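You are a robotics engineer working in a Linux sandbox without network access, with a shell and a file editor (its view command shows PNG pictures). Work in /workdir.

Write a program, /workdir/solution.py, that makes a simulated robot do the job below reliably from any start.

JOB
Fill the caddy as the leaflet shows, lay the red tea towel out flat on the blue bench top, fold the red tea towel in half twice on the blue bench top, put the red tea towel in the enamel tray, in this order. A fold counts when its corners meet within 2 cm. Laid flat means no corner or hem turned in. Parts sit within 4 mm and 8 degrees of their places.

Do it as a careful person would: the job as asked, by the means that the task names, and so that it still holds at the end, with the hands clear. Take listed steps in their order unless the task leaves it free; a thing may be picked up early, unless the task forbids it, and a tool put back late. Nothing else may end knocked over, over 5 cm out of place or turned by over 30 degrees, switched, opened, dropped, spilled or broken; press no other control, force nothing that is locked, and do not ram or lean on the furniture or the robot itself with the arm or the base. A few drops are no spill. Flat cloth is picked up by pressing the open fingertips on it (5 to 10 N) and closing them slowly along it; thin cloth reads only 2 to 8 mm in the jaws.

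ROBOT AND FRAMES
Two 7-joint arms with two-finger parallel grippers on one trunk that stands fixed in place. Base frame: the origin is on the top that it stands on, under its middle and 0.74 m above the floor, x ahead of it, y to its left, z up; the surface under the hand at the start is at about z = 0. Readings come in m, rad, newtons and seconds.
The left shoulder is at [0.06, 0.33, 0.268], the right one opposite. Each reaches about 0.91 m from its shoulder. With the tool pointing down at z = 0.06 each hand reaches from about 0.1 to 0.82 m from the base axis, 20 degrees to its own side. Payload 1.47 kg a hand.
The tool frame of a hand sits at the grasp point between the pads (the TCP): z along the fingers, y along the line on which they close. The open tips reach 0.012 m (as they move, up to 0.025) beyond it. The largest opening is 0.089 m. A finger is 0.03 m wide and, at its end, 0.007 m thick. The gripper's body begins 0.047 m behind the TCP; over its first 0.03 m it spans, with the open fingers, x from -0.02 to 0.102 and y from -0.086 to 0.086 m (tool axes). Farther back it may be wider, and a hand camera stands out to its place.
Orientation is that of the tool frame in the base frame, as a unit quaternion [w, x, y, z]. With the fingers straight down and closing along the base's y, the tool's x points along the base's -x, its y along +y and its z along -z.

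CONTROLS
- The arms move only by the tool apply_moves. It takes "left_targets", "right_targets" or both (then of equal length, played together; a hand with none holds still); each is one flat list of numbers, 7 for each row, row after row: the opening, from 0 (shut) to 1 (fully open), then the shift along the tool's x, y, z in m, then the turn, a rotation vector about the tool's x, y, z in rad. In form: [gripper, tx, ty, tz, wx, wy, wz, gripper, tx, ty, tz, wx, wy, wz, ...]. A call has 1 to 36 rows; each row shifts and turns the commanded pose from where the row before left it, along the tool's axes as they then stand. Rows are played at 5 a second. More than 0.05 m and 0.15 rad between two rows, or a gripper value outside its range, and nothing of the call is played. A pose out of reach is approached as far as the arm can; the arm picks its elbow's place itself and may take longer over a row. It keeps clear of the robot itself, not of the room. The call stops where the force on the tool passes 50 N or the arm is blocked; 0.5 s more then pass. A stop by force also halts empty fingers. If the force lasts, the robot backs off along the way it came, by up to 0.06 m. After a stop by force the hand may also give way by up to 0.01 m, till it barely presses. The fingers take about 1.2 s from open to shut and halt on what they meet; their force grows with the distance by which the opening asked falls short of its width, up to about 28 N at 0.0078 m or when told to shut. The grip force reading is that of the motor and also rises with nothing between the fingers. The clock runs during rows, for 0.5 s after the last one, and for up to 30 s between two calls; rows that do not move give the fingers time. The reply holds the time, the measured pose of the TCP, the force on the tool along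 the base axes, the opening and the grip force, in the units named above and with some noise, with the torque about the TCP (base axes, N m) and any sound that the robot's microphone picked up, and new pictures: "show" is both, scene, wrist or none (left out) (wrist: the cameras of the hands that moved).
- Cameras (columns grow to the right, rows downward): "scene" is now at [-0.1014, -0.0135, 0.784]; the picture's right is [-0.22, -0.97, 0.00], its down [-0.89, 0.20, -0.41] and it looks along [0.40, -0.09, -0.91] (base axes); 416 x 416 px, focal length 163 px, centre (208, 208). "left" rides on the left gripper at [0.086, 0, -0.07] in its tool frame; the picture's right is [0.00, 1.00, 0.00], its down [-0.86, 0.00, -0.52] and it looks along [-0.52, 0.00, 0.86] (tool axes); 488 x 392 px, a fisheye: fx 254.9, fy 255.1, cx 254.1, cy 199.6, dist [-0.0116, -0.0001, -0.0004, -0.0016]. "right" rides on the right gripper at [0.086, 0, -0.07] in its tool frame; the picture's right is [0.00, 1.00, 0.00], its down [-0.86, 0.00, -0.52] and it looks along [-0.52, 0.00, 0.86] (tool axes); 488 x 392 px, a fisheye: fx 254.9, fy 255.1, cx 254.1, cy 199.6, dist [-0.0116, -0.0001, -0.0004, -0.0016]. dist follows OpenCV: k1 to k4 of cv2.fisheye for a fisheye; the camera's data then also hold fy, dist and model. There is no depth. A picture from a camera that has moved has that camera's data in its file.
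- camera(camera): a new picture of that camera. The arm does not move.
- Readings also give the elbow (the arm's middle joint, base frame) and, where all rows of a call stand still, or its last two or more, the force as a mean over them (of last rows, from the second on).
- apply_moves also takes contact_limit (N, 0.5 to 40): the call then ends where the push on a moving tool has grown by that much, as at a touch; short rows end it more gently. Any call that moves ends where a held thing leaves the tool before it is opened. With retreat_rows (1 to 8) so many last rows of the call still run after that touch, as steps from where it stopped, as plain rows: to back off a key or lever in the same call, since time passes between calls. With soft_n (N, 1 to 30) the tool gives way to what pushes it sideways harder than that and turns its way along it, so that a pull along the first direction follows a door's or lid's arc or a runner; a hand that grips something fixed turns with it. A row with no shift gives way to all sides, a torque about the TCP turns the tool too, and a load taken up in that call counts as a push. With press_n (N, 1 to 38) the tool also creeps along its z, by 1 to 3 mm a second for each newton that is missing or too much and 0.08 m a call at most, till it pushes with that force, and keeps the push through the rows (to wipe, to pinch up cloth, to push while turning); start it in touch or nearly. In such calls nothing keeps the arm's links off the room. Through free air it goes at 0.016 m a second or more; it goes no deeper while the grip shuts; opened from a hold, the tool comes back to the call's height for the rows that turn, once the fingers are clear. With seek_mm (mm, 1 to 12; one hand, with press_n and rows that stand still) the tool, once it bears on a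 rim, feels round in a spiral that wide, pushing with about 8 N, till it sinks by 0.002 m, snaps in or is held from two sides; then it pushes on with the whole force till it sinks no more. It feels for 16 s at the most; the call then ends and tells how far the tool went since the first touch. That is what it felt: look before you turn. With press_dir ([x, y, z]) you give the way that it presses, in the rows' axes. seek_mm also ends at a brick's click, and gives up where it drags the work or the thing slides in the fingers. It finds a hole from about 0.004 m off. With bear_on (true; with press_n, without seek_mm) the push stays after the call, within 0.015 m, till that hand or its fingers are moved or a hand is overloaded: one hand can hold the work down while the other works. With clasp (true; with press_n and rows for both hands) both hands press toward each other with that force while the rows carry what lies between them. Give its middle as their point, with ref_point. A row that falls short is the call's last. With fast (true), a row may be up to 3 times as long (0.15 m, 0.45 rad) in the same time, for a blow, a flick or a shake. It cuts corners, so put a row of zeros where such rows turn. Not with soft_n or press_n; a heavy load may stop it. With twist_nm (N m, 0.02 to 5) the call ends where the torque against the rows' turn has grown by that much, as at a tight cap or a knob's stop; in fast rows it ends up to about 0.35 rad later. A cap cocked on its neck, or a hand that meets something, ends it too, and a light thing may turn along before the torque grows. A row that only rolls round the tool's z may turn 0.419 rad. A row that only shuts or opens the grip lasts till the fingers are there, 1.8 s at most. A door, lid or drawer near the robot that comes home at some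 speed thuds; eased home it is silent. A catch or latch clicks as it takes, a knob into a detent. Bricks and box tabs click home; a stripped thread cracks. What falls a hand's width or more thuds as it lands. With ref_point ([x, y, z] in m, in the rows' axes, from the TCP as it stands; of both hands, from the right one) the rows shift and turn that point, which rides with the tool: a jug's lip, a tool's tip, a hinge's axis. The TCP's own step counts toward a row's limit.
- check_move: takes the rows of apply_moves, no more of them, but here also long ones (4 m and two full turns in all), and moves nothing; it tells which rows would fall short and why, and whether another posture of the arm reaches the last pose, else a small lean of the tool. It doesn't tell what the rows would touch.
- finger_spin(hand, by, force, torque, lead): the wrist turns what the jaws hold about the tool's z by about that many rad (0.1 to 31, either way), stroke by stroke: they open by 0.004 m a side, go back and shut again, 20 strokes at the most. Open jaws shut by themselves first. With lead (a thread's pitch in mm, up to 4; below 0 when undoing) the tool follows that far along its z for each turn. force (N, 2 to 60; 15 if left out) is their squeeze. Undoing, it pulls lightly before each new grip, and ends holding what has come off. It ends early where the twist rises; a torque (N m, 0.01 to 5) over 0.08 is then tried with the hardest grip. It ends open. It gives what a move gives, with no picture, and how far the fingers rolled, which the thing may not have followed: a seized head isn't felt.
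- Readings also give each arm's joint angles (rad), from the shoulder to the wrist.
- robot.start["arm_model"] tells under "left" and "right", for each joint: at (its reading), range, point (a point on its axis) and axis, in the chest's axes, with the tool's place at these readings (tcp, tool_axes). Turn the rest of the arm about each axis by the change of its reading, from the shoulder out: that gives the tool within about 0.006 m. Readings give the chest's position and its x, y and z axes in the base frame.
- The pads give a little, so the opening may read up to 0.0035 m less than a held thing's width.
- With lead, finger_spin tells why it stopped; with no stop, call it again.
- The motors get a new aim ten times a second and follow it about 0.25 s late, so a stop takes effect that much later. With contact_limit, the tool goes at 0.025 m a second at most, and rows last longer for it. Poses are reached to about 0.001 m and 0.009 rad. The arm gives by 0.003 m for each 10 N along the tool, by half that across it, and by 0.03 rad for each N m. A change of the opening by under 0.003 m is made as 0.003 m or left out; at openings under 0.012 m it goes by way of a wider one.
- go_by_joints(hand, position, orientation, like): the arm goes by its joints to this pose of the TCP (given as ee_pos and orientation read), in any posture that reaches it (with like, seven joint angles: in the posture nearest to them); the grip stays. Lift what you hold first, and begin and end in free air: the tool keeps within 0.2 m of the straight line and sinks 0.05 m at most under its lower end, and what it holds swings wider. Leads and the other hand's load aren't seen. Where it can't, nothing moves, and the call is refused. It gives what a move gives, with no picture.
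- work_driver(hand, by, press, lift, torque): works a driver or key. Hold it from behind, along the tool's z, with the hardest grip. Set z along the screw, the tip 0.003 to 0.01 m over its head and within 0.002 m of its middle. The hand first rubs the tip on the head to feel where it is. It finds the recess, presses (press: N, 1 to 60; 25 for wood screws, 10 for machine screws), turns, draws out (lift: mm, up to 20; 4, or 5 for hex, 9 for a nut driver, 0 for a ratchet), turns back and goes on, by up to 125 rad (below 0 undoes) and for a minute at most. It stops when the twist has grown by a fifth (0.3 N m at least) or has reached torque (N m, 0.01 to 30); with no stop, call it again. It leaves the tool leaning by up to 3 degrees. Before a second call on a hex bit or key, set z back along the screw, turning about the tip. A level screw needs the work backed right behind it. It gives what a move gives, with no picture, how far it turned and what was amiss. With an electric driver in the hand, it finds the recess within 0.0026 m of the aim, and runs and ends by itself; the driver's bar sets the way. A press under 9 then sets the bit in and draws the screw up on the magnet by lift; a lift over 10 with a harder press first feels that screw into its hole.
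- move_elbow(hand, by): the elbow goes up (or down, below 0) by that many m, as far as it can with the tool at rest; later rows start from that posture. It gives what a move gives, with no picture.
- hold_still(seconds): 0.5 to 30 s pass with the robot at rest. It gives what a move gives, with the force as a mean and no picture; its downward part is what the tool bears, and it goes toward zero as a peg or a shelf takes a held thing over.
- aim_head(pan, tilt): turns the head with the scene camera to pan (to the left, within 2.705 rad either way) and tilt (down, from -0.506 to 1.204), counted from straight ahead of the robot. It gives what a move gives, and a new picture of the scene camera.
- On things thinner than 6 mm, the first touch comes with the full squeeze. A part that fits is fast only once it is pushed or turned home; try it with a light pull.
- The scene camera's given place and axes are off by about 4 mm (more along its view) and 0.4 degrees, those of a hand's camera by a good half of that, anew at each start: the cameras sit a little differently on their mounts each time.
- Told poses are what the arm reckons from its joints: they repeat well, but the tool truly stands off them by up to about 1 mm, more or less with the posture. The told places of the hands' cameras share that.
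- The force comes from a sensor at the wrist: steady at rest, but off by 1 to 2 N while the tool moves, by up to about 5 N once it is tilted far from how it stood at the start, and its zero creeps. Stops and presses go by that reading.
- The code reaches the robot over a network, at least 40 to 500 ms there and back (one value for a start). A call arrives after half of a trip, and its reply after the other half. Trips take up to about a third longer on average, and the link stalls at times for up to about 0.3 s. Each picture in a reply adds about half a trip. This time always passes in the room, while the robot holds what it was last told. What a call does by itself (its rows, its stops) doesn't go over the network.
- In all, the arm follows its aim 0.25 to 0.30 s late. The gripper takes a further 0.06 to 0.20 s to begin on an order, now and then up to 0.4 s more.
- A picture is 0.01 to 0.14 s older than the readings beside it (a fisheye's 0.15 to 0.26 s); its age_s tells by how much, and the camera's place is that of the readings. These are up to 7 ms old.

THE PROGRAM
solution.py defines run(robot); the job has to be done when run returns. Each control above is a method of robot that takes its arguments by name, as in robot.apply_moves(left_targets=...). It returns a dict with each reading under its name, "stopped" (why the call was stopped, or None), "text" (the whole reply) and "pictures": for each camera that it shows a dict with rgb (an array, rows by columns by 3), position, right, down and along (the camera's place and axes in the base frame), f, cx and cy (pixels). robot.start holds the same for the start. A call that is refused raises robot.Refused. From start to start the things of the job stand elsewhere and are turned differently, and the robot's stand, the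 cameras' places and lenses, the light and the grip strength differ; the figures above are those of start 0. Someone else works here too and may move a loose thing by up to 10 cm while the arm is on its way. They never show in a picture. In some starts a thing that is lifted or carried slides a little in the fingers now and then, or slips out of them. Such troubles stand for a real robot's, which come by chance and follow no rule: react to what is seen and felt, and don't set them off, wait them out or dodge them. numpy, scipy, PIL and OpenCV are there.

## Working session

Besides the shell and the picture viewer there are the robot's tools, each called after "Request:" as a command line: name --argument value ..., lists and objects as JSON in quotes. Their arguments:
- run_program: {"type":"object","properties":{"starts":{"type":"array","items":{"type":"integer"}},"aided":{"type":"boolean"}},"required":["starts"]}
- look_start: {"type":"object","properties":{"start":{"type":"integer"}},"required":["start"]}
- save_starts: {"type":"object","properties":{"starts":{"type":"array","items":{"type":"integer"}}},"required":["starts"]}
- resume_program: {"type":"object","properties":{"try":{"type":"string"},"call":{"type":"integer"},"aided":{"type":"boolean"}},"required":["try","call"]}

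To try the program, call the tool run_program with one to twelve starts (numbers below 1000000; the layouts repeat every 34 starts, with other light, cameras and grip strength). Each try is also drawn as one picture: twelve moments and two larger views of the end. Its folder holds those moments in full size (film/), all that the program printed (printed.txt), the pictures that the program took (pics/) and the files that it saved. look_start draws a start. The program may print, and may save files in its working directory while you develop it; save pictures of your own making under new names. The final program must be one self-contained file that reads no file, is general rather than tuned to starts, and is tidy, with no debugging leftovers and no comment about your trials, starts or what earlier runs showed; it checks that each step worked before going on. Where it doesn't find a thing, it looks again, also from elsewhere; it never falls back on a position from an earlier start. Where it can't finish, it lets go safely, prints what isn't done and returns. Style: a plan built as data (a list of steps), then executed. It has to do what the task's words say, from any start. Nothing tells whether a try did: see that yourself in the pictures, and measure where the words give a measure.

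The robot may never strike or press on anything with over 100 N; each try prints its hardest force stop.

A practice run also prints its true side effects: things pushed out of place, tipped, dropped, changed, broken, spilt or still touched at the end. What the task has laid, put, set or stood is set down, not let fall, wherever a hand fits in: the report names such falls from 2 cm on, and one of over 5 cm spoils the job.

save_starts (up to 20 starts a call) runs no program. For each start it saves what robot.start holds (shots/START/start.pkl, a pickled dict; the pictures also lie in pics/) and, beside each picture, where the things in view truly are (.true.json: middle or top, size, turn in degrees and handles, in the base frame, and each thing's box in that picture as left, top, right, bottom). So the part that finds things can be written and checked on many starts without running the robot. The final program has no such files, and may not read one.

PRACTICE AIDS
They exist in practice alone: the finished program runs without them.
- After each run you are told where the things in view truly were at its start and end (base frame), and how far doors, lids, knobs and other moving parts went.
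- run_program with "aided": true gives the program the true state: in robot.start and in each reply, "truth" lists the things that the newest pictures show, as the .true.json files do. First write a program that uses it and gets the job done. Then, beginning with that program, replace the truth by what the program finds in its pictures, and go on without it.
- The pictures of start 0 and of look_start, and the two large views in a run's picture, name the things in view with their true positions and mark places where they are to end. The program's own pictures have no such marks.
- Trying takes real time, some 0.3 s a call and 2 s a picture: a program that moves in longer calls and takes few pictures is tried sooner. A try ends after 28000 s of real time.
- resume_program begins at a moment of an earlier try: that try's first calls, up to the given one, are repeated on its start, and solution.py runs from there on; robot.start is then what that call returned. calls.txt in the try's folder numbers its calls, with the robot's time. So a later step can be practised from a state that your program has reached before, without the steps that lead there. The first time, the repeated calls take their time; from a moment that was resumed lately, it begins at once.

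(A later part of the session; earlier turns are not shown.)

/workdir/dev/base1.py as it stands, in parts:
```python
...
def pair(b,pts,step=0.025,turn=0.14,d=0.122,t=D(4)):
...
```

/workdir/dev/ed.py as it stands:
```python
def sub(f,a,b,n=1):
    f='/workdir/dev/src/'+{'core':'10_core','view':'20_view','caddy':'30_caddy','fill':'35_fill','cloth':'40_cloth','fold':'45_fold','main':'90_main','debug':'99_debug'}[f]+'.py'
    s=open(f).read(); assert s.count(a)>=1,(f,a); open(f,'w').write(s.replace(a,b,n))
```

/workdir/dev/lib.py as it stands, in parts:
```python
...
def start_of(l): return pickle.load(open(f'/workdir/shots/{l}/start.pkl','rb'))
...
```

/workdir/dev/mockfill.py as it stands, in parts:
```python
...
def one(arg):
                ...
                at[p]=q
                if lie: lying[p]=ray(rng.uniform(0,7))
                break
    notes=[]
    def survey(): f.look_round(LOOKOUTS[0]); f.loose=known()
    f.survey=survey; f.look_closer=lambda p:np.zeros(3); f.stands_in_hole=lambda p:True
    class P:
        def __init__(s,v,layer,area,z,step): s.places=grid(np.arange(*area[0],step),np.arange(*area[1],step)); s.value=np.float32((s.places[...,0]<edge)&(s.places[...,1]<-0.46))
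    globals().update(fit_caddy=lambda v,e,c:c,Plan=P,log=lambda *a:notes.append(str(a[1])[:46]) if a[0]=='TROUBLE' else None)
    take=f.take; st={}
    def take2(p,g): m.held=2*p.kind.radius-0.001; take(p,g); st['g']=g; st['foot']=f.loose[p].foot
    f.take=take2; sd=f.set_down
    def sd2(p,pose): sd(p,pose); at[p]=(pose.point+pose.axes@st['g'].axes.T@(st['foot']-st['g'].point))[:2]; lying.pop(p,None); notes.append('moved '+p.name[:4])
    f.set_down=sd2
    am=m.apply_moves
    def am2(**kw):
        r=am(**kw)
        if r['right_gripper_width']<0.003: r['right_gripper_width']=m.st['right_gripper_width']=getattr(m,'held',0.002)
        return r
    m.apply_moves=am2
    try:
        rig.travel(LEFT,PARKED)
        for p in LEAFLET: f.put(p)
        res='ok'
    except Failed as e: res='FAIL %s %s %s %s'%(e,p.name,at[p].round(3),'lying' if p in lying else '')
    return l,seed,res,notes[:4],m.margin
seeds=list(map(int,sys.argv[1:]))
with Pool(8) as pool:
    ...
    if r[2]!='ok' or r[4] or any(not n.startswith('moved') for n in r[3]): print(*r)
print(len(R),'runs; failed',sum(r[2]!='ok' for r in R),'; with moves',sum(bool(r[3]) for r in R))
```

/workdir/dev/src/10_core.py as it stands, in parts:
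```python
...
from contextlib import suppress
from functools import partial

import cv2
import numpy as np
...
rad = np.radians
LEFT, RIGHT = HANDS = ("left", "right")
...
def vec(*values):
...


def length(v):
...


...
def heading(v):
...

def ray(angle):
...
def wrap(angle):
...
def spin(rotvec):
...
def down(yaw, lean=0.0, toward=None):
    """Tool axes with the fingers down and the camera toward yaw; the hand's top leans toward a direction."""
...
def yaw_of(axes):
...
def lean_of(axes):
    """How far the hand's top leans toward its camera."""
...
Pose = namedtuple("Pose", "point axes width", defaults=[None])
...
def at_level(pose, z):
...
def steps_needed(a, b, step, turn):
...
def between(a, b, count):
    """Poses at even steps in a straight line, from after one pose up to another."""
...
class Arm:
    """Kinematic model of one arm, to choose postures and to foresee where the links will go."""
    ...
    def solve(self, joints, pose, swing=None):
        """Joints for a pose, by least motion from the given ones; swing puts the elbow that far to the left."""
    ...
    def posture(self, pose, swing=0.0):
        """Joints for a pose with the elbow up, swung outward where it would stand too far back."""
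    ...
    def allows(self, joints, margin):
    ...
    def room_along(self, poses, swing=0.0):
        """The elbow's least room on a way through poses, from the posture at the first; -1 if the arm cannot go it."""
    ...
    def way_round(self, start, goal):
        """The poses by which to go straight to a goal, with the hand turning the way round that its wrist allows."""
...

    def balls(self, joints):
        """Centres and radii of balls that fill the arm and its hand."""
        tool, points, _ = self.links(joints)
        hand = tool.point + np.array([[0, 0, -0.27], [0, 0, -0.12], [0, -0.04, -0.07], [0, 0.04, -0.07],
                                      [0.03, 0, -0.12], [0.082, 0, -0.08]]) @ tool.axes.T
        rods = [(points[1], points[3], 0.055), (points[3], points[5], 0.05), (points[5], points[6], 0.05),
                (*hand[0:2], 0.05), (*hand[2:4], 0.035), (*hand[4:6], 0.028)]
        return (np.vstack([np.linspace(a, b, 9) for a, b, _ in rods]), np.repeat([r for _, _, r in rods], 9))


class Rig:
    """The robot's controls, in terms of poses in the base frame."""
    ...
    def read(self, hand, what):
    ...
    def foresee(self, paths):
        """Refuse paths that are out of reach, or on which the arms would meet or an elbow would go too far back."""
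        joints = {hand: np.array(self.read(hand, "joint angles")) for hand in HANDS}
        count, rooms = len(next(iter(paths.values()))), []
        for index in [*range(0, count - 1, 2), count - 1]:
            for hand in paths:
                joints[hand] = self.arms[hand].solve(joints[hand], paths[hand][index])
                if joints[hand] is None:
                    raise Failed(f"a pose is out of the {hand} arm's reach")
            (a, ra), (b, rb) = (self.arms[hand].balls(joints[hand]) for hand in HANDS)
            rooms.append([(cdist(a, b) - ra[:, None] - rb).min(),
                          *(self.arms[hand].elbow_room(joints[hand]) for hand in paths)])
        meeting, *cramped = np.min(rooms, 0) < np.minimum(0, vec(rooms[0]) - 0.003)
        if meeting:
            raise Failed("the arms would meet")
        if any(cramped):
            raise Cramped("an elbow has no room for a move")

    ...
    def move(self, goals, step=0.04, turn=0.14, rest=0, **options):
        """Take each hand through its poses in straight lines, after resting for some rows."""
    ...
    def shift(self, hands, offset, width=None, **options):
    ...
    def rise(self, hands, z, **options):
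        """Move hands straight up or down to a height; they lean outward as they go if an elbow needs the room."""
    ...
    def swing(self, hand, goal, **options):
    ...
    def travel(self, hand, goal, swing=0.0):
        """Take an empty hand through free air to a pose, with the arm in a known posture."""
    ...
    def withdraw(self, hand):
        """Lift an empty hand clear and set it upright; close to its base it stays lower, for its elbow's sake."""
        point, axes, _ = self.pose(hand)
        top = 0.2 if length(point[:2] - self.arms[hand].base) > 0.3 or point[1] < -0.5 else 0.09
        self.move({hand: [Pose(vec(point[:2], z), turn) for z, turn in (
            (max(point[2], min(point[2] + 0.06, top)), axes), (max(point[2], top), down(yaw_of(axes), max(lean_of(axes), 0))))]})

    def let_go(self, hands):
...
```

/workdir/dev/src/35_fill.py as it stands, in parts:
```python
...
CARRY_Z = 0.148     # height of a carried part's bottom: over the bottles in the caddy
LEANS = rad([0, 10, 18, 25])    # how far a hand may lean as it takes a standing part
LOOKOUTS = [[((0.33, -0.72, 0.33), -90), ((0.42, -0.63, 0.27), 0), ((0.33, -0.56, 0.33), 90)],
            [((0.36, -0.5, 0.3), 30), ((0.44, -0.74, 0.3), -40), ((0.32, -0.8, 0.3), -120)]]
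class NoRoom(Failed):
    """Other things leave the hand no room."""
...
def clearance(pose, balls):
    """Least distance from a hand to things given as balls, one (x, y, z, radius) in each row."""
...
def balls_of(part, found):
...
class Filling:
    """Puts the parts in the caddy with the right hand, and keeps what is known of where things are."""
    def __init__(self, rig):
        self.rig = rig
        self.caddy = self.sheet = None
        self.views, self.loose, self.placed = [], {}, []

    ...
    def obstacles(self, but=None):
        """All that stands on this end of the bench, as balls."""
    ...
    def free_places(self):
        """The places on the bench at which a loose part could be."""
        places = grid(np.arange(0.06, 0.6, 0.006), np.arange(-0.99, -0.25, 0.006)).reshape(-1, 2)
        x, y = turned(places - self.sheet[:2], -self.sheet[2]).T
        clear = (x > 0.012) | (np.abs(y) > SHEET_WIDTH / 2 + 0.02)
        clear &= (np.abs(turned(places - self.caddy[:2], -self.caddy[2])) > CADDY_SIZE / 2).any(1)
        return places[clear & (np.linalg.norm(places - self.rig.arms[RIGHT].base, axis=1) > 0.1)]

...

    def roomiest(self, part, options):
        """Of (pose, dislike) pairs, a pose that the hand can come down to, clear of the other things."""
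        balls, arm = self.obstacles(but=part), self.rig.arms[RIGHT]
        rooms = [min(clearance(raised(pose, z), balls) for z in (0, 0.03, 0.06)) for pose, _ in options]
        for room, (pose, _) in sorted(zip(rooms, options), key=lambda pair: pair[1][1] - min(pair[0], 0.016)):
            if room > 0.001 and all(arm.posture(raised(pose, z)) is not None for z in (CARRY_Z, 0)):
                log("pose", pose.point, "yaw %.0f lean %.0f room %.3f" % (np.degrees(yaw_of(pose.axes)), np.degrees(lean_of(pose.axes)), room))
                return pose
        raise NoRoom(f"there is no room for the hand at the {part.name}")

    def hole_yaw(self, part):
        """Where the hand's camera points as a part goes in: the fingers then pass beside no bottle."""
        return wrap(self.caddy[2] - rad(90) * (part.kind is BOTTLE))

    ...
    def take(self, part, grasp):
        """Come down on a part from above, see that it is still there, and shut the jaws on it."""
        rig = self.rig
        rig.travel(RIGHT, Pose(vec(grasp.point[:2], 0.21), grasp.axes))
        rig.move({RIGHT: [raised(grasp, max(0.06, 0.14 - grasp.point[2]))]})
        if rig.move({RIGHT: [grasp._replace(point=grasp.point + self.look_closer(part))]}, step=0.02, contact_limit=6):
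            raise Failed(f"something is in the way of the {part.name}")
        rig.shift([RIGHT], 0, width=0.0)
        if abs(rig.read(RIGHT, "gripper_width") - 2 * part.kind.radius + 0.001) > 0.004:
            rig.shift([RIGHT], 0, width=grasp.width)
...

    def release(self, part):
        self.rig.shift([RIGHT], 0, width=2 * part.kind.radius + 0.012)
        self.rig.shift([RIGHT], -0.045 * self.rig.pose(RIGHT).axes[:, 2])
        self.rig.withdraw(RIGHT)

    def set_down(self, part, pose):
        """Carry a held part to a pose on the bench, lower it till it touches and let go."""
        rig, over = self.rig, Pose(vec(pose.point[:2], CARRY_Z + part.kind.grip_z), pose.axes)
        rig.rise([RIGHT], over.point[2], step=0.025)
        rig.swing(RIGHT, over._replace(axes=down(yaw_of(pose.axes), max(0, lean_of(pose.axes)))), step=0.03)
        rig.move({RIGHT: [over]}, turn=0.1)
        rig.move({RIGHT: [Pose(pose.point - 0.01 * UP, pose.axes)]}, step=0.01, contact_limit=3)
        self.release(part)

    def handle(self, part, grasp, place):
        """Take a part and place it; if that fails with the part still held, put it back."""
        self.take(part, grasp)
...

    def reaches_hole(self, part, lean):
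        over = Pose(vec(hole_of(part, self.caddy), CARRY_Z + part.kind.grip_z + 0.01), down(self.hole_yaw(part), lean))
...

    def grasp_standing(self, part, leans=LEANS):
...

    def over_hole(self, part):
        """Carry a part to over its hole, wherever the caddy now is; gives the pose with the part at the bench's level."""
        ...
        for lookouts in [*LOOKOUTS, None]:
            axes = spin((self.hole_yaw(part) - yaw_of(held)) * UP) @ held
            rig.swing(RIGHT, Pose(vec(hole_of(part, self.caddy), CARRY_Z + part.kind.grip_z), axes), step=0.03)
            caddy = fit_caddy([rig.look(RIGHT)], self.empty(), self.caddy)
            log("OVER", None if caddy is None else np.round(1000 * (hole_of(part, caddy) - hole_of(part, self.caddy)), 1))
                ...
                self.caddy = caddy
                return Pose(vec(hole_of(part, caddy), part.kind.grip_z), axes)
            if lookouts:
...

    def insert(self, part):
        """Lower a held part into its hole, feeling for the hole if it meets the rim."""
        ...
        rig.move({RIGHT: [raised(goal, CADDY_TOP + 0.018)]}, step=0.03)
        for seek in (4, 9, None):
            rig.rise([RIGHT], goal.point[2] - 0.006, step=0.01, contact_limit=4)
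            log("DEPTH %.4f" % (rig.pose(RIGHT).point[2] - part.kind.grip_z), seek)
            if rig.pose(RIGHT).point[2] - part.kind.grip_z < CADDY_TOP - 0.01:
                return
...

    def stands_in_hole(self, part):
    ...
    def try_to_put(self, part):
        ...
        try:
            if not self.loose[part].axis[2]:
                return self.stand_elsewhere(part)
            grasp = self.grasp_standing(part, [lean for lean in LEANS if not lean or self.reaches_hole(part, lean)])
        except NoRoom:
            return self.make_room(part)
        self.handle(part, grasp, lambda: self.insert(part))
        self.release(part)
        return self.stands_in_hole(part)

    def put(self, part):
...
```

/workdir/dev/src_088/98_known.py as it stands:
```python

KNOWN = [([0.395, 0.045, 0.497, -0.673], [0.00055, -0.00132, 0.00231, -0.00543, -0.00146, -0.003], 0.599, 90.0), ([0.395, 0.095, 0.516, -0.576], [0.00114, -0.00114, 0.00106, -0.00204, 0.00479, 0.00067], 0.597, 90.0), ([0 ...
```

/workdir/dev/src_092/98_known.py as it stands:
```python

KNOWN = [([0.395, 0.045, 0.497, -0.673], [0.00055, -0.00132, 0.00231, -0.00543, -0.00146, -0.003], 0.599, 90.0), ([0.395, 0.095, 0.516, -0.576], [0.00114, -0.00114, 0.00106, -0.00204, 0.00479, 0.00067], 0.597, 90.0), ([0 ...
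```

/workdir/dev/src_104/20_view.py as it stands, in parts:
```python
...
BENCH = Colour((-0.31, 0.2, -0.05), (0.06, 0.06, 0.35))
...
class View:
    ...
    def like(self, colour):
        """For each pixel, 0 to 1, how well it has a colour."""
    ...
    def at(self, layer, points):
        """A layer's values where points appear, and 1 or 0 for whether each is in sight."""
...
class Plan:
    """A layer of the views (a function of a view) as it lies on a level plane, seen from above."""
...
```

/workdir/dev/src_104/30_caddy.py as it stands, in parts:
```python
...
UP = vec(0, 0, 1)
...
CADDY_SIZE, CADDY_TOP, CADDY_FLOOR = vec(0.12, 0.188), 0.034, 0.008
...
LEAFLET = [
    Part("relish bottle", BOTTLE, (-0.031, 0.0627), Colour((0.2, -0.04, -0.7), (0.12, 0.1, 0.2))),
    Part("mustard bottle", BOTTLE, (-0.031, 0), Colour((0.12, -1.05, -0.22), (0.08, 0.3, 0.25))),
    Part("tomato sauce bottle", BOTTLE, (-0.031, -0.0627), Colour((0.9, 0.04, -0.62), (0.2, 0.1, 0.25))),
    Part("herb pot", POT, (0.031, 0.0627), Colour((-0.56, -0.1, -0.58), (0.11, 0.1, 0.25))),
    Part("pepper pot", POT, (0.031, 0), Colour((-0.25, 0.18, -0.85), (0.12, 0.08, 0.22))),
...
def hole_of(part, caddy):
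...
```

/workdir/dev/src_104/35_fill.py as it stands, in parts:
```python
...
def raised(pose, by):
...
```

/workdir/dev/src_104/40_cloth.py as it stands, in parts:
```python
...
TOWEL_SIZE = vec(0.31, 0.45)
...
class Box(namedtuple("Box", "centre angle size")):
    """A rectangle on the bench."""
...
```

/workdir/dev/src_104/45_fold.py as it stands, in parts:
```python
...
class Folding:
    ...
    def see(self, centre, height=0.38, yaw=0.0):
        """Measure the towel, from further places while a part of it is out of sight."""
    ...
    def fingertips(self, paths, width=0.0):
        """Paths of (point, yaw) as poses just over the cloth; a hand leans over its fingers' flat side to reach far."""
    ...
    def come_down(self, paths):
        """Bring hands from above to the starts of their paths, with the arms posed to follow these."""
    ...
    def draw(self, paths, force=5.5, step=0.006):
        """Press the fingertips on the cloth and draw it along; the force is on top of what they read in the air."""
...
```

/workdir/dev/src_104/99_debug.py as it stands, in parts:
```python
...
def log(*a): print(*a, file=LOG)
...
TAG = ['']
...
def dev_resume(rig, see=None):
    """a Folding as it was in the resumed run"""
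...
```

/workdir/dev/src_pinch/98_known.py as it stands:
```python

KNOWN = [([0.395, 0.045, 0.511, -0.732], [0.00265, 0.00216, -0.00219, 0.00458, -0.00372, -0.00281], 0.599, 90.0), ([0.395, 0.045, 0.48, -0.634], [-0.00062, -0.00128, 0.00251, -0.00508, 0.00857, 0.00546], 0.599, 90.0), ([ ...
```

```bash
cd /workdir/dev; python3 - <<'E'
from ed import sub
f='/workdir/dev/src/35_fill.py'; s=open(f).read()
def cut(a,b,new):
    global s
    i=s.index(a); j=s.index(b,i); s=s[:i]+new+s[j:]
cut('    def roomiest(','    def hole_yaw(','''    def roomy(self, part, options):
        """Of (pose, dislike) pairs, the poses that the hand can come down to clear of the other things, best first."""
        balls = self.obstacles(but=part)
        rooms = [min(clearance(raised(pose, z), balls) for z in (0, 0.03, 0.06)) for pose, _ in options]
        ranked = sorted(zip(rooms, options), key=lambda pair: pair[1][1] - min(pair[0], 0.016))
        return [pose for room, (pose, _) in ranked if room > 0.001]

    def carrying(self, part, start, goal):
        """The poses by which a held part goes from one pose to over another, above all that stands between."""
        start, goal = (at_level(pose, CARRY_Z + part.kind.grip_z)._replace(width=None) for pose in (start, goal))
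        upright = goal._replace(axes=down(yaw_of(goal.axes), max(0, lean_of(goal.axes))))
        return [start, *self.arm.way_round(start, upright), goal]

    def can_carry(self, part, grasp, goal=None):
        """Whether the arm can come down to a grasp, lift the part, bring it to a goal and leave it there."""
        way = self.carrying(part, grasp, goal or grasp)
        if goal:
            way += [goal, *self.arm.way_up(Pose(goal.point - RETREAT * goal.axes[:, 2], goal.axes))]
        return self.arm.room_along([at_level(grasp, APPROACH_Z), grasp, *way]) > 0

''')
cut('    def set_down(','    def handle(','''    def set_down(self, part, pose):
        """Carry a held part to a pose on the bench, lower it till it touches and let go."""
        rig = self.rig
        rig.rise([RIGHT], CARRY_Z + part.kind.grip_z, step=0.025)
        rig.move({RIGHT: self.carrying(part, rig.pose(RIGHT), pose)[1:]}, step=0.03, turn=0.12)
        rig.move({RIGHT: [Pose(pose.point - 0.01 * UP, pose.axes)]}, step=0.01, contact_limit=3)
        self.release(part)

''')
cut('    def reaches_hole(','    def over_hole(','''    def in_hole(self, part, held):
        """The pose with a part in its hole and at the bench's level, given the tool's axes as it holds the part."""
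        return Pose(vec(hole_of(part, self.caddy), part.kind.grip_z), spin((self.hole_yaw(part) - yaw_of(held)) * UP) @ held)

    def grasps(self, part):
        """Grasps near a part's top, from above; where it lies, with the camera on that side."""
        (foot, axis, _), kind = self.loose[part], part.kind
        width = 2 * kind.radius + 0.02
        if axis[2]:
            return self.roomy(part, [(Pose(foot + kind.grip_z * UP, down(yaw, lean), width),
                                      0.001 * abs(yaw - self.hole_yaw(part)) + 0.015 * lean)
                                     for lean in rad([0, 10, 18, 25]) for yaw in rad(np.arange(-150, 121, 15))])
        return self.roomy(part, [(Pose(vec((foot + (kind.grip_z - 0.008 + 0.012 * lean) * axis)[:2], 0.026 + 0.012 * lean),
                                       down(heading(axis) + skew, lean), width), 0.03 * abs(skew) - 0.015 * lean)
                                 for lean in rad([25, 15, 5]) for skew in rad([0, -12, 12])])

    def free_spots(self, part, room):
        """Spots of bare bench within easy reach that have some room about them, with how much they have."""
        bench = Plan(self.views, lambda view: view.like(BENCH), ((0.2, 0.52), (-0.9, -0.38)), 0, step=0.006)
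        spots = bench.places[::5, ::5][cv2.blur(bench.value, (9, 9))[::5, ::5] > 0.85]
        balls = self.obstacles(but=part)
        rooms = (cdist(spots, balls[:, :2]) - balls[:, 3]).min(1)
        return [(spot, gap) for spot, gap in zip(spots, rooms) if gap > room and length(spot - self.arm.base) < 0.6]

    def relocate(self, part, grasps, goals):
        """Move a part by the first grasp and goal that the arm can manage; goals gives (pose, dislike) pairs for a grasp."""
        for grasp in islice(filter(partial(self.can_carry, part), grasps), 4):
            for goal in self.roomy(part, goals(grasp))[:60]:
                if self.can_carry(part, grasp, goal):
                    log("pose", grasp.point, "yaw %.0f lean %.0f" % (np.degrees(yaw_of(grasp.axes)), np.degrees(lean_of(grasp.axes))), "to", goal.point, "yaw %.0f" % np.degrees(yaw_of(goal.axes)))
                    return self.handle(part, grasp, lambda: self.set_down(part, goal))
        raise NoRoom(f"there is no room for the hand at the {part.name}")

    def stand_elsewhere(self, part, away_from=None):
        """Stand a part, upright or lying, on a free spot of the bench."""
        (foot, axis, _), base, balls = self.loose[part], self.arm.base, self.obstacles(but=part)
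        spots = [spot for spot, _ in self.free_spots(part, 0.045) if away_from is None or length(spot - away_from) > 0.16]

        def goals(grasp):
            upright = spin(np.cross(vec(ray(yaw_of(grasp.axes)), 0), UP) * (0 if axis[2] else np.pi / 2))
            for spot, skew in product(spots, rad([0, -35, 35, -70, 70])):
                turn = spin((heading(spot - base) + skew - yaw_of(grasp.axes)) * UP) @ upright
                pose = Pose(vec(spot, 0) + turn @ (grasp.point - foot), turn @ grasp.axes, grasp.width)
                wrist = pose.point - 0.27 * pose.axes[:, 2]
                if cdist([wrist], balls[:, :3]).min() > 0.17 and length(wrist[:2] - base) > 0.24:
                    yield pose, 0.002 * abs(skew) - 0.03 * min(wrist[1], -0.35)

        self.relocate(part, self.grasps(part), goals)

    def lay_elsewhere(self, part):
        """Take a lying part by its middle and lay it on a roomy spot, with its top away from the arm's base."""
        (foot, axis, _), kind = self.loose[part], part.kind
        middle, spots = vec((foot + axis * kind.side / 2)[:2], 0.028), self.free_spots(part, kind.height / 2 + 0.01)
        grasps = self.roomy(part, [(Pose(middle + along * axis, down(heading(axis) + half, lean), 2 * kind.radius + 0.02),
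                                    0.015 * abs(lean) + 0.1 * abs(along))
                                   for half, lean, along in product((0, np.pi), rad([0, -15, 15, -30]), (0, -0.015, 0.015))])

        def goals(grasp):
            for (spot, room), skew in product(spots, rad([0, -45, 45, -90, 90])):
                turn = spin((heading(spot - self.arm.base) + skew - heading(axis)) * UP)
                yield (Pose(vec(spot, middle[2]) + turn @ (grasp.point - middle), turn @ grasp.axes, grasp.width),
                       0.002 * abs(skew) - 0.1 * room + 0.1 * abs(length(spot - self.arm.base) - 0.35))

        self.relocate(part, grasps, goals)

    def make_room(self, part):
        """Move a standing part that is next to this one out of the way, or else move this one."""
        foot, axis, _ = self.loose[part]
        here = Pose(foot + part.kind.grip_z * axis, down(heading(axis)), 0.06)
        rooms = {other: clearance(here, balls_of(other, found))
                 for other, found in self.loose.items() if other is not part and found.axis[2]}
        for other in sorted(rooms, key=rooms.get):
            with suppress(NoRoom):
                if rooms[other] < 0.04:
                    return self.stand_elsewhere(other, away_from=here.point[:2])
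        return self.stand_elsewhere(part, away_from=here.point[:2]) if axis[2] else self.lay_elsewhere(part)

''')
open(f,'w').write(s)
sub('fill','''            axes = spin((self.hole_yaw(part) - yaw_of(held)) * UP) @ held
            rig.swing(RIGHT, Pose(vec(hole_of(part, self.caddy), CARRY_Z + part.kind.grip_z), axes), step=0.03)
''','''            rig.swing(RIGHT, raised(self.in_hole(part, held), CARRY_Z), step=0.03)
''')
sub('fill','return Pose(vec(hole_of(part, caddy), part.kind.grip_z), axes)','return self.in_hole(part, held)')
sub('fill','''            grasp = self.grasp_standing(part, [lean for lean in LEANS if not lean or self.reaches_hole(part, lean)])
        except NoRoom:
            return self.make_room(part)
        self.handle(part, grasp, lambda: self.insert(part))
        self.release(part)
        return self.stands_in_hole(part)
''','''        for grasp in self.grasps(part) if self.loose[part].axis[2] else []:
            if self.can_carry(part, grasp, self.in_hole(part, grasp.axes)):
                log("pose", grasp.point, "yaw %.0f lean %.0f" % (np.degrees(yaw_of(grasp.axes)), np.degrees(lean_of(grasp.axes))))
                self.handle(part, grasp, lambda: self.insert(part))
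                self.release(part)
                return self.stands_in_hole(part)
        return self.make_room(part)
''')
sub('fill','''        try:
            if not self.loose[part].axis[2]:
                return self.stand_elsewhere(part)
''','''        if not self.loose[part].axis[2]:
            with suppress(NoRoom):
                return self.stand_elsewhere(part)
''')
sub('fill','''        for grasp in self.grasps(part) if self.loose[part].axis[2] else []:
            if self.can_carry(part, grasp, self.in_hole(part, grasp.axes)):''','''        for grasp in self.grasps(part):
            if self.loose[part].axis[2] and self.can_carry(part, grasp, self.in_hole(part, grasp.axes)):''')
sub('fill','''LEANS = rad([0, 10, 18, 25])    # how far a hand may lean as it takes a standing part
''','''APPROACH_Z = 0.21   # height from which the hand comes down on a part
RETREAT = 0.045     # how far the fingers draw back from a part that they have let go
''')
sub('fill','''        self.rig = rig
        self.caddy''','''        self.rig, self.arm = rig, rig.arms[RIGHT]
        self.caddy''')
sub('fill','places - self.rig.arms[RIGHT].base','places - self.arm.base')
sub('fill','rig.travel(RIGHT, Pose(vec(grasp.point[:2], 0.21), grasp.axes))','rig.travel(RIGHT, at_level(grasp, APPROACH_Z))')
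sub('fill','-0.045 * self.rig.pose(RIGHT).axes[:, 2]','-RETREAT * self.rig.pose(RIGHT).axes[:, 2]')
sub('fill','''        """Of (pose, dislike) pairs, the poses that the hand can come down to clear of the other things, best first."""
        balls = self.obstacles(but=part)''','''        """Of (pose, dislike) pairs, the poses that the hand can come down to clear of the other things, best first."""
        balls, options = self.obstacles(but=part), list(options)''')
sub('fill','''        for seek in (4, 9, None):''','''        for seek, sunk in ((4, 0.01), (9, 0.005), (None, 0.005)):      # a part that has slid in the jaws seems to sink less''')
sub('fill','part.kind.grip_z < CADDY_TOP - 0.01:','part.kind.grip_z < CADDY_TOP - sunk:')
sub('core','''        """Lift an empty hand clear and set it upright; close to its base it stays lower, for its elbow's sake."""
        point, axes, _ = self.pose(hand)
        top = 0.2 if length(point[:2] - self.arms[hand].base) > 0.3 or point[1] < -0.5 else 0.09
        self.move({hand: [Pose(vec(point[:2], z), turn) for z, turn in (
            (max(point[2], min(point[2] + 0.06, top)), axes), (max(point[2], top), down(yaw_of(axes), max(lean_of(axes), 0))))]})
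''','''        self.move({hand: self.arms[hand].way_up(self.pose(hand))})
''')
sub('core','''    def balls(self, joints):''','''    def way_up(self, pose):
        """The poses by which an empty hand rises clear and upright; near its base it stays low, for the elbow's sake."""
        (x, y, z), axes, _ = pose
        top = max(z, 0.2 if length((x, y) - self.base) > 0.3 or y < -0.5 else 0.09)
        return [Pose(vec(x, y, min(z + 0.06, top)), axes), Pose(vec(x, y, top), down(yaw_of(axes), max(lean_of(axes), 0)))]

    def balls(self, joints):''')
sub('core','from functools import partial\n','from functools import partial\nfrom itertools import islice, product\n')
E
cd ..; python3 - <<'E'
s=open('/workdir/dev/mockfill.py').read()
s=s.replace("""    def sd2(p,pose): sd(p,pose); at[p]=(pose.point+pose.axes@st['g'].axes.T@(st['foot']-st['g'].point))[:2]; lying.pop(p,None); notes.append('moved '+p.name[:4])""",
"""    def sd2(p,pose):
        sd(p,pose); R=pose.axes@st['g'].axes.T; ax=R@st['axis']; at[p]=(pose.point+R@(st['foot']-st['g'].point))[:2]; lying.pop(p,None)
        if ax[2]<0.5: lying[p]=ax[:2]; at[p]+=ax[:2]*p.kind.height/2
        notes.append('moved '+p.name[:4]+('(lay)' if p in lying else ''))""").replace("st['foot']=f.loose[p].foot","st['foot']=f.loose[p].foot; st['axis']=f.loose[p].axis")
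s=s.replace("at[p].round(3),'lying' if p in lying else '')","at[p].round(3),'lying %.0f'%np.degrees(heading(lying[p])) if p in lying else '')").replace("Pool(8)","Pool(2)")
s=s.replace("sum(bool(r[3]) for r in R))","sum(bool(r[3]) for r in R),'; lay',sum(any('(lay' in n for n in r[3]) for r in R))")
open('/workdir/dev/mockfill.py','w').write(s)
E
time OMP_NUM_THREADS=1 python3 dev/mockfill.py 0 100 101 102
```

```text
17 102 ok ['moved must'] {'': ('right', 6, -0.05)}
27 102 ok ['moved herb'] {'': ('right', 6, -0.03)}
32 102 FAIL a pose is out of the right arm's reach pepper pot [ 0.27  -0.404] lying 146 ['moved pepp(lay)', "a pose is out of the right arm's reach", 'moved pepp(lay)', "a pose is out of the right arm's reach"] {}
136 runs; failed 1 ; with moves 95 ; lay 9
real	2m30.058s
user	4m29.984s
sys	0m16.240s
```

```bash
cd /workdir/dev; python3 - <<'E'
from ed import sub
sub('core','if not self.allows(joints, 0):','if not self.allows(joints, 0.08):')
E
cd ..; cat > /tmp/dbg.py <<'E'
s=open('/workdir/dev/mockfill.py').read(); s=s[:s.index('seeds=list')]
s=s.replace("notes.append(str(a[1])[:46]) if a[0]=='TROUBLE' else None","print(*a, traceback.format_exc() if a[0]=='TROUBLE' else '')")
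exec(s)
print(one((int(sys.argv[1]),int(sys.argv[2]))))
E
OMP_NUM_THREADS=1 python3 /tmp/dbg.py 32 102 2>&1 | cut -c1-200 | head -50
```

```text
pose [ 0.34  -0.618  0.087] yaw -90 lean -0 
OVER [0. 0.] 
DEPTH -0.0060 4 
pose [ 0.402 -0.686  0.087] yaw -90 lean -0 
OVER [0. 0.] 
DEPTH -0.0060 4 
pose [ 0.247 -0.515  0.087] yaw -90 lean -0 
OVER [0. 0.] 
DEPTH -0.0060 4 
pose [ 0.207 -0.751  0.06 ] yaw 0 lean -0 
OVER [0. 0.] 
DEPTH -0.0060 4 
pose [ 0.2719 -0.4047  0.028 ] yaw -34 lean 15 to [ 0.29  -0.57   0.028] yaw 134 
TROUBLE a pose is out of the right arm's reach Traceback (most recent call last):
  File "solution_src", line 930, in put
  File "solution_src", line 923, in try_to_put
  File "solution_src", line 871, in make_room
  File "solution_src", line 859, in lay_elsewhere
  File "solution_src", line 826, in relocate
  File "solution_src", line 790, in handle
  File "solution_src", line 826, in <lambda>
  File "<string>", line 29, in sd2
  File "solution_src", line 783, in set_down
  File "solution_src", line 292, in move
  File "solution_src", line 265, in play
  File "solution_src", line 253, in foresee
Failed: a pose is out of the right arm's reach

pose [ 0.2719 -0.4047  0.028 ] yaw -34 lean 15 to [ 0.29  -0.57   0.028] yaw 134 
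TROUBLE a pose is out of the right arm's reach Traceback (most recent call last):
  File "solution_src", line 930, in put
  File "solution_src", line 923, in try_to_put
  File "solution_src", line 871, in make_room
  File "solution_src", line 859, in lay_elsewhere
  File "solution_src", line 826, in relocate
  File "solution_src", line 790, in handle
  File "solution_src", line 826, in <lambda>
  File "<string>", line 29, in sd2
  File "solution_src", line 783, in set_down
  File "solution_src", line 292, in move
  File "solution_src", line 265, in play
  File "solution_src", line 253, in foresee
Failed: a pose is out of the right arm's reach

pose [ 0.2719 -0.4047  0.028 ] yaw -34 lean 15 to [ 0.29  -0.57   0.028] yaw 134 
TROUBLE a pose is out of the right arm's reach Traceback (most recent call last):
  File "solution_src", line 930, in put
  File "solution_src", line 923, in try_to_put
  File "solution_src", line 871, in make_room
  File "solution_src", line 859, in lay_elsewhere
```

```bash
cd /workdir; cat > /tmp/dbg2.py <<'E'
exec(open('/workdir/dev/lib.py').read())
arm=Arm(start_of(32),RIGHT); f=Filling.__new__(Filling); f.arm=arm
g=Pose(vec(0.2719,-0.4047,0.028),down(rad(-34),rad(15))); 
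for y in (133.6,134.4):
  goal=Pose(vec(0.29,-0.57,0.028),down(rad(y),rad(15)))
  way=[at_level(g,0.21),g,*f.carrying(LEAFLET[4],g,goal)]
  for st in ((0.08,0.4),(0.03,0.12)):
    j=arm.posture(way[0]); print(y,st,[round(np.degrees(yaw_of(p.axes))) for p in way])
    for a,b in zip(way,way[1:]):
        for p in between(a,b,steps_needed(a,b,*st)):
            j=None if j is None else arm.solve(j,p)
        print('  ',j)
print(arm.limits.T)
E
python3 /tmp/dbg2.py
```

```text
133.6 (0.08, 0.4) [-34, -34, -34, 50, 134, 134]
   [-0.5909 -0.1761  0.2309  2.8872  0.1552  0.6877  0.0919]
   [-0.5928 -0.642   0.1726  2.6233  0.1372  1.4161  0.0868]
   [-0.3705 -0.6426 -0.0422  2.6643 -0.2944  1.2129 -1.1557]
   [-0.1397 -0.8106 -0.6246  2.7273 -0.6088  0.9288 -2.6651]
   [-0.1397 -0.8106 -0.6246  2.7273 -0.6088  0.9288 -2.6651]
133.6 (0.03, 0.12) [-34, -34, -34, 50, 134, 134]
   [-0.5889 -0.1766  0.2286  2.8868  0.1538  0.6887  0.0929]
   [-0.5861 -0.6415  0.1669  2.6232  0.1343  1.416   0.0902]
   [-0.3639 -0.6427 -0.048   2.6641 -0.2979  1.214  -1.1523]
   [-0.1319 -0.8144 -0.6311  2.7265 -0.6159  0.9326 -2.6595]
   [-0.1319 -0.8144 -0.6311  2.7265 -0.6159  0.9326 -2.6595]
134.4 (0.08, 0.4) [-34, -34, -34, -130, 134, 134]
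   [-0.5909 -0.1761  0.2309  2.8872  0.1552  0.6877  0.0919]
   [-0.5928 -0.642   0.1726  2.6233  0.1372  1.4161  0.0868]
   [-1.0406 -0.6936  0.1886  2.689   0.4021  1.2204  1.212 ]
   [-1.4715 -0.8093  0.6218  2.7282  0.6089  0.9278  2.6569]
   [-1.4715 -0.8093  0.6218  2.7282  0.6089  0.9278  2.6569]
134.4 (0.03, 0.12) [-34, -34, -34, -130, 134, 134]
   [-0.5889 -0.1766  0.2286  2.8868  0.1538  0.6887  0.0929]
   [-0.5861 -0.6415  0.1669  2.6232  0.1343  1.416   0.0902]
   [-1.0341 -0.6929  0.1831  2.6892  0.3986  1.2189  1.2153]
   [-1.469  -0.8077  0.6194  2.7279  0.6058  0.9271  2.6592]
   [-1.469  -0.8077  0.6194  2.7279  0.6058  0.9271  2.6592]
[[-3.0543 -2.0246 -3.0543 -0.0524 -3.0543 -1.6581 -3.0543]
 [ 3.0543  2.0595  3.0543  3.1591  3.0543  3.1067  3.0543]]
```

```bash
cd /workdir; cat > /tmp/dbg3.py <<'E'
s=open('/workdir/dev/mockfill.py').read(); s=s[:s.index('seeds=list')]
exec(s)
of=Rig.foresee
def fs(self,paths):
    try: of(self,paths)
    except Failed as e:
        print(e); arm=self.arms[RIGHT]; j=np.array(self.read(RIGHT,'joint angles'))
        for p in paths[RIGHT][::2]:
            j=None if j is None else arm.solve(j,p); print(p.point, round(np.degrees(yaw_of(p.axes))), round(np.degrees(lean_of(p.axes))), j)
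        sys.exit()
Rig.foresee=fs
print(one((int(sys.argv[1]),int(sys.argv[2]))))
E
OMP_NUM_THREADS=1 python3 /tmp/dbg3.py 32 102 2>&1 | cut -c1-200 | head -50
```

```text
a pose is out of the right arm's reach
[ 0.29  -0.57   0.208] 134 15 [-1.4715 -0.8099  0.6234  2.7278  0.6064  0.9274  2.6707]
[ 0.29  -0.57   0.188] 134 15 [-1.4646 -0.7775  0.6548  2.7669  0.6369  0.8562  2.6611]
[ 0.29  -0.57   0.168] 134 15 [-1.4594 -0.7347  0.6885  2.8019  0.6692  0.7789  2.6502]
[ 0.29  -0.57   0.148] 134 15 [-1.4566 -0.68    0.7242  2.832   0.7026  0.6945  2.6378]
[ 0.29  -0.57   0.128] 134 15 [-1.4572 -0.6121  0.7619  2.857   0.736   0.602   2.6237]
[ 0.29  -0.57   0.108] 134 15 [-1.4626 -0.5293  0.801   2.8763  0.7676  0.5001  2.6079]
[ 0.29  -0.57   0.088] 134 15 [-1.4745 -0.4304  0.8414  2.8896  0.7937  0.3878  2.5914]
[ 0.29  -0.57   0.068] 134 15 [-1.4961 -0.3146  0.8832  2.8973  0.8073  0.2644  2.5778]
[ 0.29  -0.57   0.048] 134 15 [-1.5372 -0.1826  0.9312  2.9016  0.7894  0.1298  2.5802]
[ 0.29  -0.57   0.028] 134 15 [-1.6522 -0.0404  1.0088  2.9175  0.6085 -0.0154  2.6996]
```

```bash
cd /workdir/dev; python3 - <<'E'
from ed import sub
sub('fill','way += [goal, *self.arm.way_up(','way += [raised(goal, -0.01), *self.arm.way_up(')
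sub('fill','rig.move({RIGHT: [Pose(pose.point - 0.01 * UP, pose.axes)]}, step=0.01, contact_limit=3)','rig.rise([RIGHT], pose.point[2] - 0.01, step=0.01, contact_limit=3)')
sub('fill','''                turn = spin((heading(spot - self.arm.base) + skew - heading(axis)) * UP)
                yield (Pose(vec(spot, middle[2]) + turn @ (grasp.point - middle), turn @ grasp.axes, grasp.width),
                       0.002 * abs(skew) - 0.1 * room + 0.1 * abs(length(spot - self.arm.base) - 0.35))
''','''                outward = spot - self.arm.base
                turn = spin((heading(outward) + skew - heading(axis)) * UP)
                pose = Pose(vec(spot, middle[2]) + turn @ (grasp.point - middle), turn @ grasp.axes, grasp.width)
                twist = abs(wrap(yaw_of(pose.axes) - heading(outward)))
                yield pose, 0.003 * twist - 0.1 * room + 0.1 * abs(length(outward) - 0.35)
''')
E
cd ..; time OMP_NUM_THREADS=1 python3 dev/mockfill.py 1 2 3 102 103 104 105 106
```

```text
27 102 ok ['moved herb'] {'': ('right', 6, -0.03)}
11 103 FAIL an elbow has no room for a move salt pot [ 0.383 -0.696] lying 158 ['an elbow has no room for a move'] {}
18 103 ok ['moved herb'] {'': ('right', 6, -0.01)}
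272 runs; failed 1 ; with moves 165 ; lay 18
real	4m47.085s
user	8m57.209s
sys	0m15.901s
```

```bash
cd /workdir; cat dev/f9.py; python3 dev/f9.py 104; cat dev/ends.py; cat dev/sum.py
```

```text
# top-minus-low after fold 2 and in the tray (fold-2 frame), and seen sizes
import sys,re,glob,ast,numpy as np
from scipy.spatial.distance import pdist
R=[]
for d in sorted(sum([glob.glob('/workdir/runs/%s_start*'%r) for r in sys.argv[1:]],[])):
    L=open(d+'/log.txt').read()
    T=lambda tag:[np.array(ast.literal_eval(m)) for m in re.findall(r'TOWEL %s  (\[\[.*?\]\])'%tag,L)]
    S=lambda tag:[1000*np.array(m.split(),float) for m in re.findall(r'TOWEL %s  .*\n  SEEN \S+ \[.*?\] \S+ \[(.*?)\]'%tag,L)]
    a,b,c=T('fold the towel in half'),T('fold the towel in half again'),T('put the towel in the tray')
    if not c: continue
    a,b,c=a[-1],b[-1],c[-1]; e=lambda x:(x[2:].mean(0)-x[:2].mean(0))[:2]
    r=np.hstack([(a[0]-a[1])[:2],(a[3]-a[2])[:2],e(b),(b[2]-b[3])[:2],(b[0]-b[1])[:2],-e(c),-(c[2]-c[3])[:2],-(c[0]-c[1])[:2],pdist(b).max(),pdist(c).max(),S('fold the towel in half')[-1],S('fold the towel in half again')[-1],S('put the towel in the tray')[-1]]); R.append(r)
    F=lambda r:'f1 %3.0f %3.0f,%3.0f %3.0f | f2 e %3.0f %3.0f top %3.0f %3.0f low %3.0f %3.0f | end e %3.0f %3.0f top %3.0f %3.0f low %3.0f %3.0f | gap %3.0f %3.0f | %3.0f %3.0f, %3.0f %3.0f, %3.0f %3.0f'%tuple(r)
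    print('%8s'%d.split('/')[-1].replace('_start',':'),F(r))
print('    mean',F(np.mean(R,0))); print('     std',F(np.std(R,0)))
104:1025 f1   2   0,  0   2 | f2 e  -2  10 top   4  -3 low   0   2 | end e   1   9 top   1  -1 low   1   3 | gap  13  11 | 163 471, 231 182, 238 179
104:1026 f1  -1  -2,  2  -1 | f2 e   4  11 top   6  -3 low   2  -1 | end e   6   9 top   5  -2 low   2   0 | gap  13  13 | 162 470, 237 167, 236 172
104:1035 f1   5   6, -2   5 | f2 e  -7   7 top   5   1 low  -7   5 | end e  -8   6 top   4   0 low -11   5 | gap  16  18 | 163 475, 236 183, 249 172
104:1040 f1  -2  -1,  1  -3 | f2 e   5  11 top   7  -3 low   1  -3 | end e   6   9 top   9  -3 low  -1  -3 | gap  14  14 | 160 471, 240 167, 238 172
104:1041 f1   2   3,  5   2 | f2 e  -3   7 top   5  -6 low  -3   2 | end e  -0   6 top   3  -7 low  -3   2 | gap  14  11 | 162 472, 238 173, 240 184
 104:313 f1   3   3, -1   3 | f2 e  -8   2 top   2   0 low  -4   2 | end e  -4   0 top   0   1 low  -4   2 | gap  12   7 | 166 482, 241 173, 250 170
 104:314 f1   5   4, -7   5 | f2 e  -4  12 top   5   3 low  -5   6 | end e  -3  10 top   6   2 low  -8   6 | gap  18  16 | 161 483, 235 173, 242 172
 104:318 f1   0   2, -3   1 | f2 e  -1   7 top   4  -1 low  -2  -1 | end e   1   4 top   1   0 low  -1   1 | gap   9   7 | 163 469, 239 171, 245 168
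 104:329 f1   0   1, -4   1 | f2 e   1  12 top   2   3 low  -2   1 | end e   2  10 top   1   3 low  -2   1 | gap  15  13 | 163 480, 231 176, 236 171
    mean f1   2   2, -1   2 | f2 e  -2   9 top   4  -1 low  -2   1 | end e   0   7 top   3  -1 low  -3   2 | gap  14  12 | 163 475, 236 174, 242 173
     std f1   2   2,  3   2 | f2 e   4   3 top   2   3 low   3   3 | end e   4   3 top   3   3 low   4   3 | gap   3   3 |   1   5,   3   5,   5   5
# the last hand picture of each start of a run
import sys,glob,cv2,numpy as np
ims=[]
for d in sorted(glob.glob('/workdir/runs/%s_start*'%sys.argv[1])):
    f=sorted(glob.glob(d+'/pics/*right.png'))[int(sys.argv[2]) if len(sys.argv)>2 else -1]; im=cv2.imread(f)[50:290,84:424].copy()
    cv2.putText(im,d.split('start')[-1],(4,16),0,0.55,(0,255,0),2); ims.append(im)
while len(ims)%4: ims.append(ims[0]*0)
cv2.imwrite('/tmp/o.png',np.vstack([np.hstack(ims[i:i+4]) for i in range(0,len(ims),4)]))
# one line per start of a batch
import sys,re,glob,ast,numpy as np
for d in sorted(glob.glob('/workdir/runs/%s_start*'%sys.argv[1]),key=lambda s:int(s.split('start')[1])):
    L=open(d+'/log.txt').read()
    def last(tag):
        m=re.findall(r'TOWEL %s  (\[\[.*?\]\]) open ([\d.]+) top ([\d.]+)'%tag,L)
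        return (np.array(ast.literal_eval(m[-1][0])),m[-1][1],m[-1][2]) if m else None
    gap=lambda c:max(np.linalg.norm(a-b) for a in c for b in c)
    o=[d.split('start')[1]]
    f=last('lay the towel out flat')
    if f: o.append('flat %s/%s n%d'%(f[1],f[2],L.count('SQUARE')))
    o.append('short '+''.join(re.findall(r'SHORT (.*)',L)[1:]).replace('.',''))
    f=last('fold the towel in half')
    if f: o.append('f1 %s %s'%(f[0][0]-f[0][1],f[0][3]-f[0][2]))
    o.append('out '+','.join(re.findall(r'OUT (\S+)',L)).replace('0.0',''))
    f=last('fold the towel in half again')
    if f: o.append('f2 %d'%gap(f[0]))
    f=last('put the towel in the tray')
    if f: o.append('end %d top %s rim %s g %s'%(gap(f[0]),f[2],re.findall(r'RIM (\S+)',L)[-1:],re.findall(r'GRIP \[(\S+)\]',L)[-1]))
    o+=[x[:70] for x in re.findall(r'^(?:TROUBLE|RETRY|CRASH|FAILED).*',L,re.M)]
    print(re.sub(r'\[ +','[',re.sub(' +',' ',' | '.join(o))))
```

```bash
cd /workdir; cat dev/known.py; cat dev/src/97_exp.py | head -30; python3 dev/known.py 104_start1031 092_start329; cat dev/src/98_known.py | cut -c1-400; cd dev; python3 - <<'E'
from ed import sub
sub('fold','(0.075, 0.035, 0.052, -25), (0.042, 0.013, 0.025, -20), (0.028, -0.001, 0.016, -20), (0.023, -0.001, 0.016, -20)','(0.075, 0.03, 0.052, -25), (0.042, 0.006, 0.025, -20), (0.028, -0.008, 0.016, -20), (0.023, -0.008, 0.016, -20)')
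E
cat > src/97_exp.py <<'E'
def hemexp(robot, force=3.0, start=0.065, spots=(-0.125, 0.125)):
    rig = Rig(robot); w = dev_resume(rig); TAG[0] = 'hem'
    goal = Box(vec(0.414, -0.256), 0.0, TOWEL_SIZE)
    w.see(goal.centre)
    for x in spots:
        box = w.cloth.box
        way = [box.at((x, box.size[1] / 2 - start)), goal.at((x, 0.225))]
        pin = box.at((x, -0.14))
        paths = w.come_down(w.fingertips({LEFT: [(p, 0.0) for p in way], RIGHT: [(pin, 0.0)]}))
        rig.shift([RIGHT], 0, rest=4, press_n=8, bear_on=True)
        w.draw({LEFT: paths[LEFT]}, force=force, step=0.008)
        rig.rise([RIGHT], 0.08)
        w.see(goal.centre)
E
cd ..; dev/build.sh 'hemexp(robot)'
```

```text
# known.py RUN_startN ... : writes dev/src/98_known.py with what those runs had measured before the towel steps
import sys,pickle,re,numpy as np
out=[]
for r in sys.argv[1:]:
    S=pickle.load(open(f'/workdir/runs/{r}/shots.pkl','rb')); s=[s for s in S if s['cam']=='right' and s['mount'] is not None][-1]
    L=open(f'/workdir/runs/{r}/log.txt').read()
    edge=float(re.search(r'EDGE ([\d.]+)',L).group(1))
    out.append((list(s['truth']['enamel tray']['centre'][:2])+list(s['truth']['sauce caddy']['centre'][:2]), np.round(s['mount'],5).tolist(), edge, s['truth']['enamel tray']['yaw']))
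open('/workdir/dev/src/98_known.py','w').write('\nKNOWN = '+repr(out)+'\n')
print(out)

def fold2(robot, inset=0.052, depth=0.024, first=None, second=None, third=None, every=False, tilt=0):
    rig = Rig(robot); self = dev_resume(rig); TAG[0] = 'turn the folded'
    self.cloth = Cloth([rig.look(RIGHT)]); note(self.cloth); TAG[0] = 'half again'; log('STEP fold_across')
    box, corners = self.cloth.box, self.cloth.corners
    ahead, left = ray(box.angle), across(ray(box.angle))
    def arc(corner, *stations):
        for part in ([[s] for s in stations] if every else [stations]):
            self.carry(ahead, {RIGHT: [(corner + out * ahead + (inset + aside) * left, z, *rest) for out, aside, z, *rest in part]})
            if every: rig.look(RIGHT)
    far = corners[FAR_RIGHT] + (0.451 - (corners[FAR_RIGHT] - self.cloth.end(-1)) @ ahead) * ahead
    self.scoop({RIGHT: far + inset * left}, ahead, depth)
    if every: rig.look(RIGHT)
    pull = 0.718 - far[0]
    arc(far, *(first or (lambda pull: [(-0.015, 0, 0.023, 30), (0.022, 0, 0.04, 15), (pull, 0, 0.075, 0)]))(pull))
    near = corners[NEAR_RIGHT] + (pull + 0.045) * ahead - 0.015 * left
    arc(near, *(second or [(0.31, 0, 0.13, 0), (0.22, 0.025, 0.15, 0), (0.145, 0.035, 0.11, -10)]))
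    near = corner_below(self.rig.look(RIGHT), near, -ahead - left)
    arc(near, *(third or [(0.075, 0.035, 0.052, -20), (0.042, 0.015, 0.025, -20), (0.028, 0.002, 0.016, -20), (0.023, 0.002, 0.016, -20)]))
    self.unhand([RIGHT], -ahead, 0.05)
    self.see(near + 0.115 * ahead + 0.08 * left, 0.28, rad(90))
[([0.395, 0.095, 0.511, -0.637], [-0.00011, -0.00249, 0.0022, -0.00201, 0.00511, 0.00156], 0.6, 90.0), ([0.345, 0.095, 0.453, -0.595], [0.00119, -0.00168, -0.00022, -0.00205, -0.002, -0.00335], 0.55, 90.0)]

KNOWN = [([0.395, 0.095, 0.511, -0.637], [-0.00011, -0.00249, 0.0022, -0.00201, 0.00511, 0.00156], 0.6, 90.0), ([0.345, 0.095, 0.453, -0.595], [0.00119, -0.00168, -0.00022, -0.00205, -0.002, -0.00335], 0.55, 90.0)]
```

Request:
resume_program --try "104_start1031" --call 263 --aided true

```text
start 1031: the program ran to its end; ended at 503 s after 1 calls; force stops 0; side effects: none; picture: runs/105_start1031/film.png
truly, at the start (base frame, m): sauce caddy middle [0.511, -0.638, 0.017], turned 93.0 degrees; tomato sauce bottle middle [0.344, -0.475, 0.065], turned 144.0 degrees; mustard bottle middle [0.334, -0.633, 0.065], turned -9.0 degrees; relish bottle middle [0.301, -0.559, 0.065], turned -144.0 degrees; salt pot middle [0.391, -0.752, 0.035], turned -5.0 degrees; pepper pot middle [0.327, -0.784, 0.035], turned -114.0 degrees; herb pot middle [0.394, -0.572, 0.035], turned -89.0 degrees; red tea towel middle [0.364, -0.24, 0.003], its own corners [[0.436, -0.199, 0.002], [0.18, -0.036, 0.004], [0.352, -0.265, 0.002], [0.543, -0.443, 0.004]], 72% lying open; blue bench top top [0.24, -0.25, 0.0], turned 90.0 degrees; towel tray top [0.395, 0.095, 0.004], turned 90.0 degrees; leaflet middle [0.08, -0.7, 0.133], turned 93.0 degrees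; enamel tray middle [0.395, 0.095, 0.015], turned 90.0 degrees
truly, at the end (base frame, m): sauce caddy middle [0.511, -0.637, 0.017], turned 93.0 degrees; tomato sauce bottle middle [0.486, -0.702, 0.073], turned 142.0 degrees; mustard bottle middle [0.481, -0.64, 0.073], turned -6.0 degrees; relish bottle middle [0.478, -0.577, 0.073], turned -129.0 degrees; pepper pot middle [0.545, -0.634, 0.043], turned -111.0 degrees; herb pot middle [0.538, -0.571, 0.043], turned -132.0 degrees; red tea towel middle [0.411, -0.248, 0.001], its own corners [[0.57, -0.071, 0.006], [0.264, -0.078, 0.007], [0.256, -0.469, 0.001], [0.571, -0.458, 0.001]], 91% lying open; blue bench top top [0.24, -0.25, 0.0], turned 90.0 degrees; towel tray top [0.395, 0.095, 0.004], turned 90.0 degrees; leaflet middle [0.08, -0.7, 0.133], turned 93.0 degrees
```

```bash
cd /workdir; tail -20 runs/105_start1031/log.txt | cut -c1-200; grep -n "RESUME" -A3 -r runs/10[0-3]*/log.txt | head -5
```

```text
  #1 pic 0 scene
CRASH Traceback (most recent call last):
  File "solution.py", line 1621, in run
    hemexp(robot)
    ~~~~~~^^^^^^^
  File "solution.py", line 1503, in hemexp
    rig = Rig(robot); w = dev_resume(rig); TAG[0] = 'hem'
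                          ~~~~~~~~~~^^^^^
  File "solution.py", line 1609, in dev_resume
    here = vec(TRUTH['enamel tray']['centre'][:2], TRUTH['sauce caddy']['centre'][:2])
               ~~~~~^^^^^^^^^^^^^^^
KeyError: 'enamel tray'

runs/100_start329/log.txt:1:RESUME [ 0.345  0.095  0.453 -0.595] 0.55 0.0
runs/100_start329/log.txt-2-TOWEL   [[114, -218, 3], [116, -220, 1], [571, -212, -6], [570, -215, -3]] open 0.52 top 0.016 gaps 01 3 32 4 | 03 456 12 455 02 457 13 454
runs/100_start329/log.txt-3-  #1 pic 0 right
runs/100_start329/log.txt-4-TOWEL turn the folded  [[114, -218, 3], [116, -220, 1], [571, -212, -6], [570, -215, -3]] open 0.52 top 0.016 gaps 01 3 32 4 | 03 456 12 455 02 457 13 454
--
```

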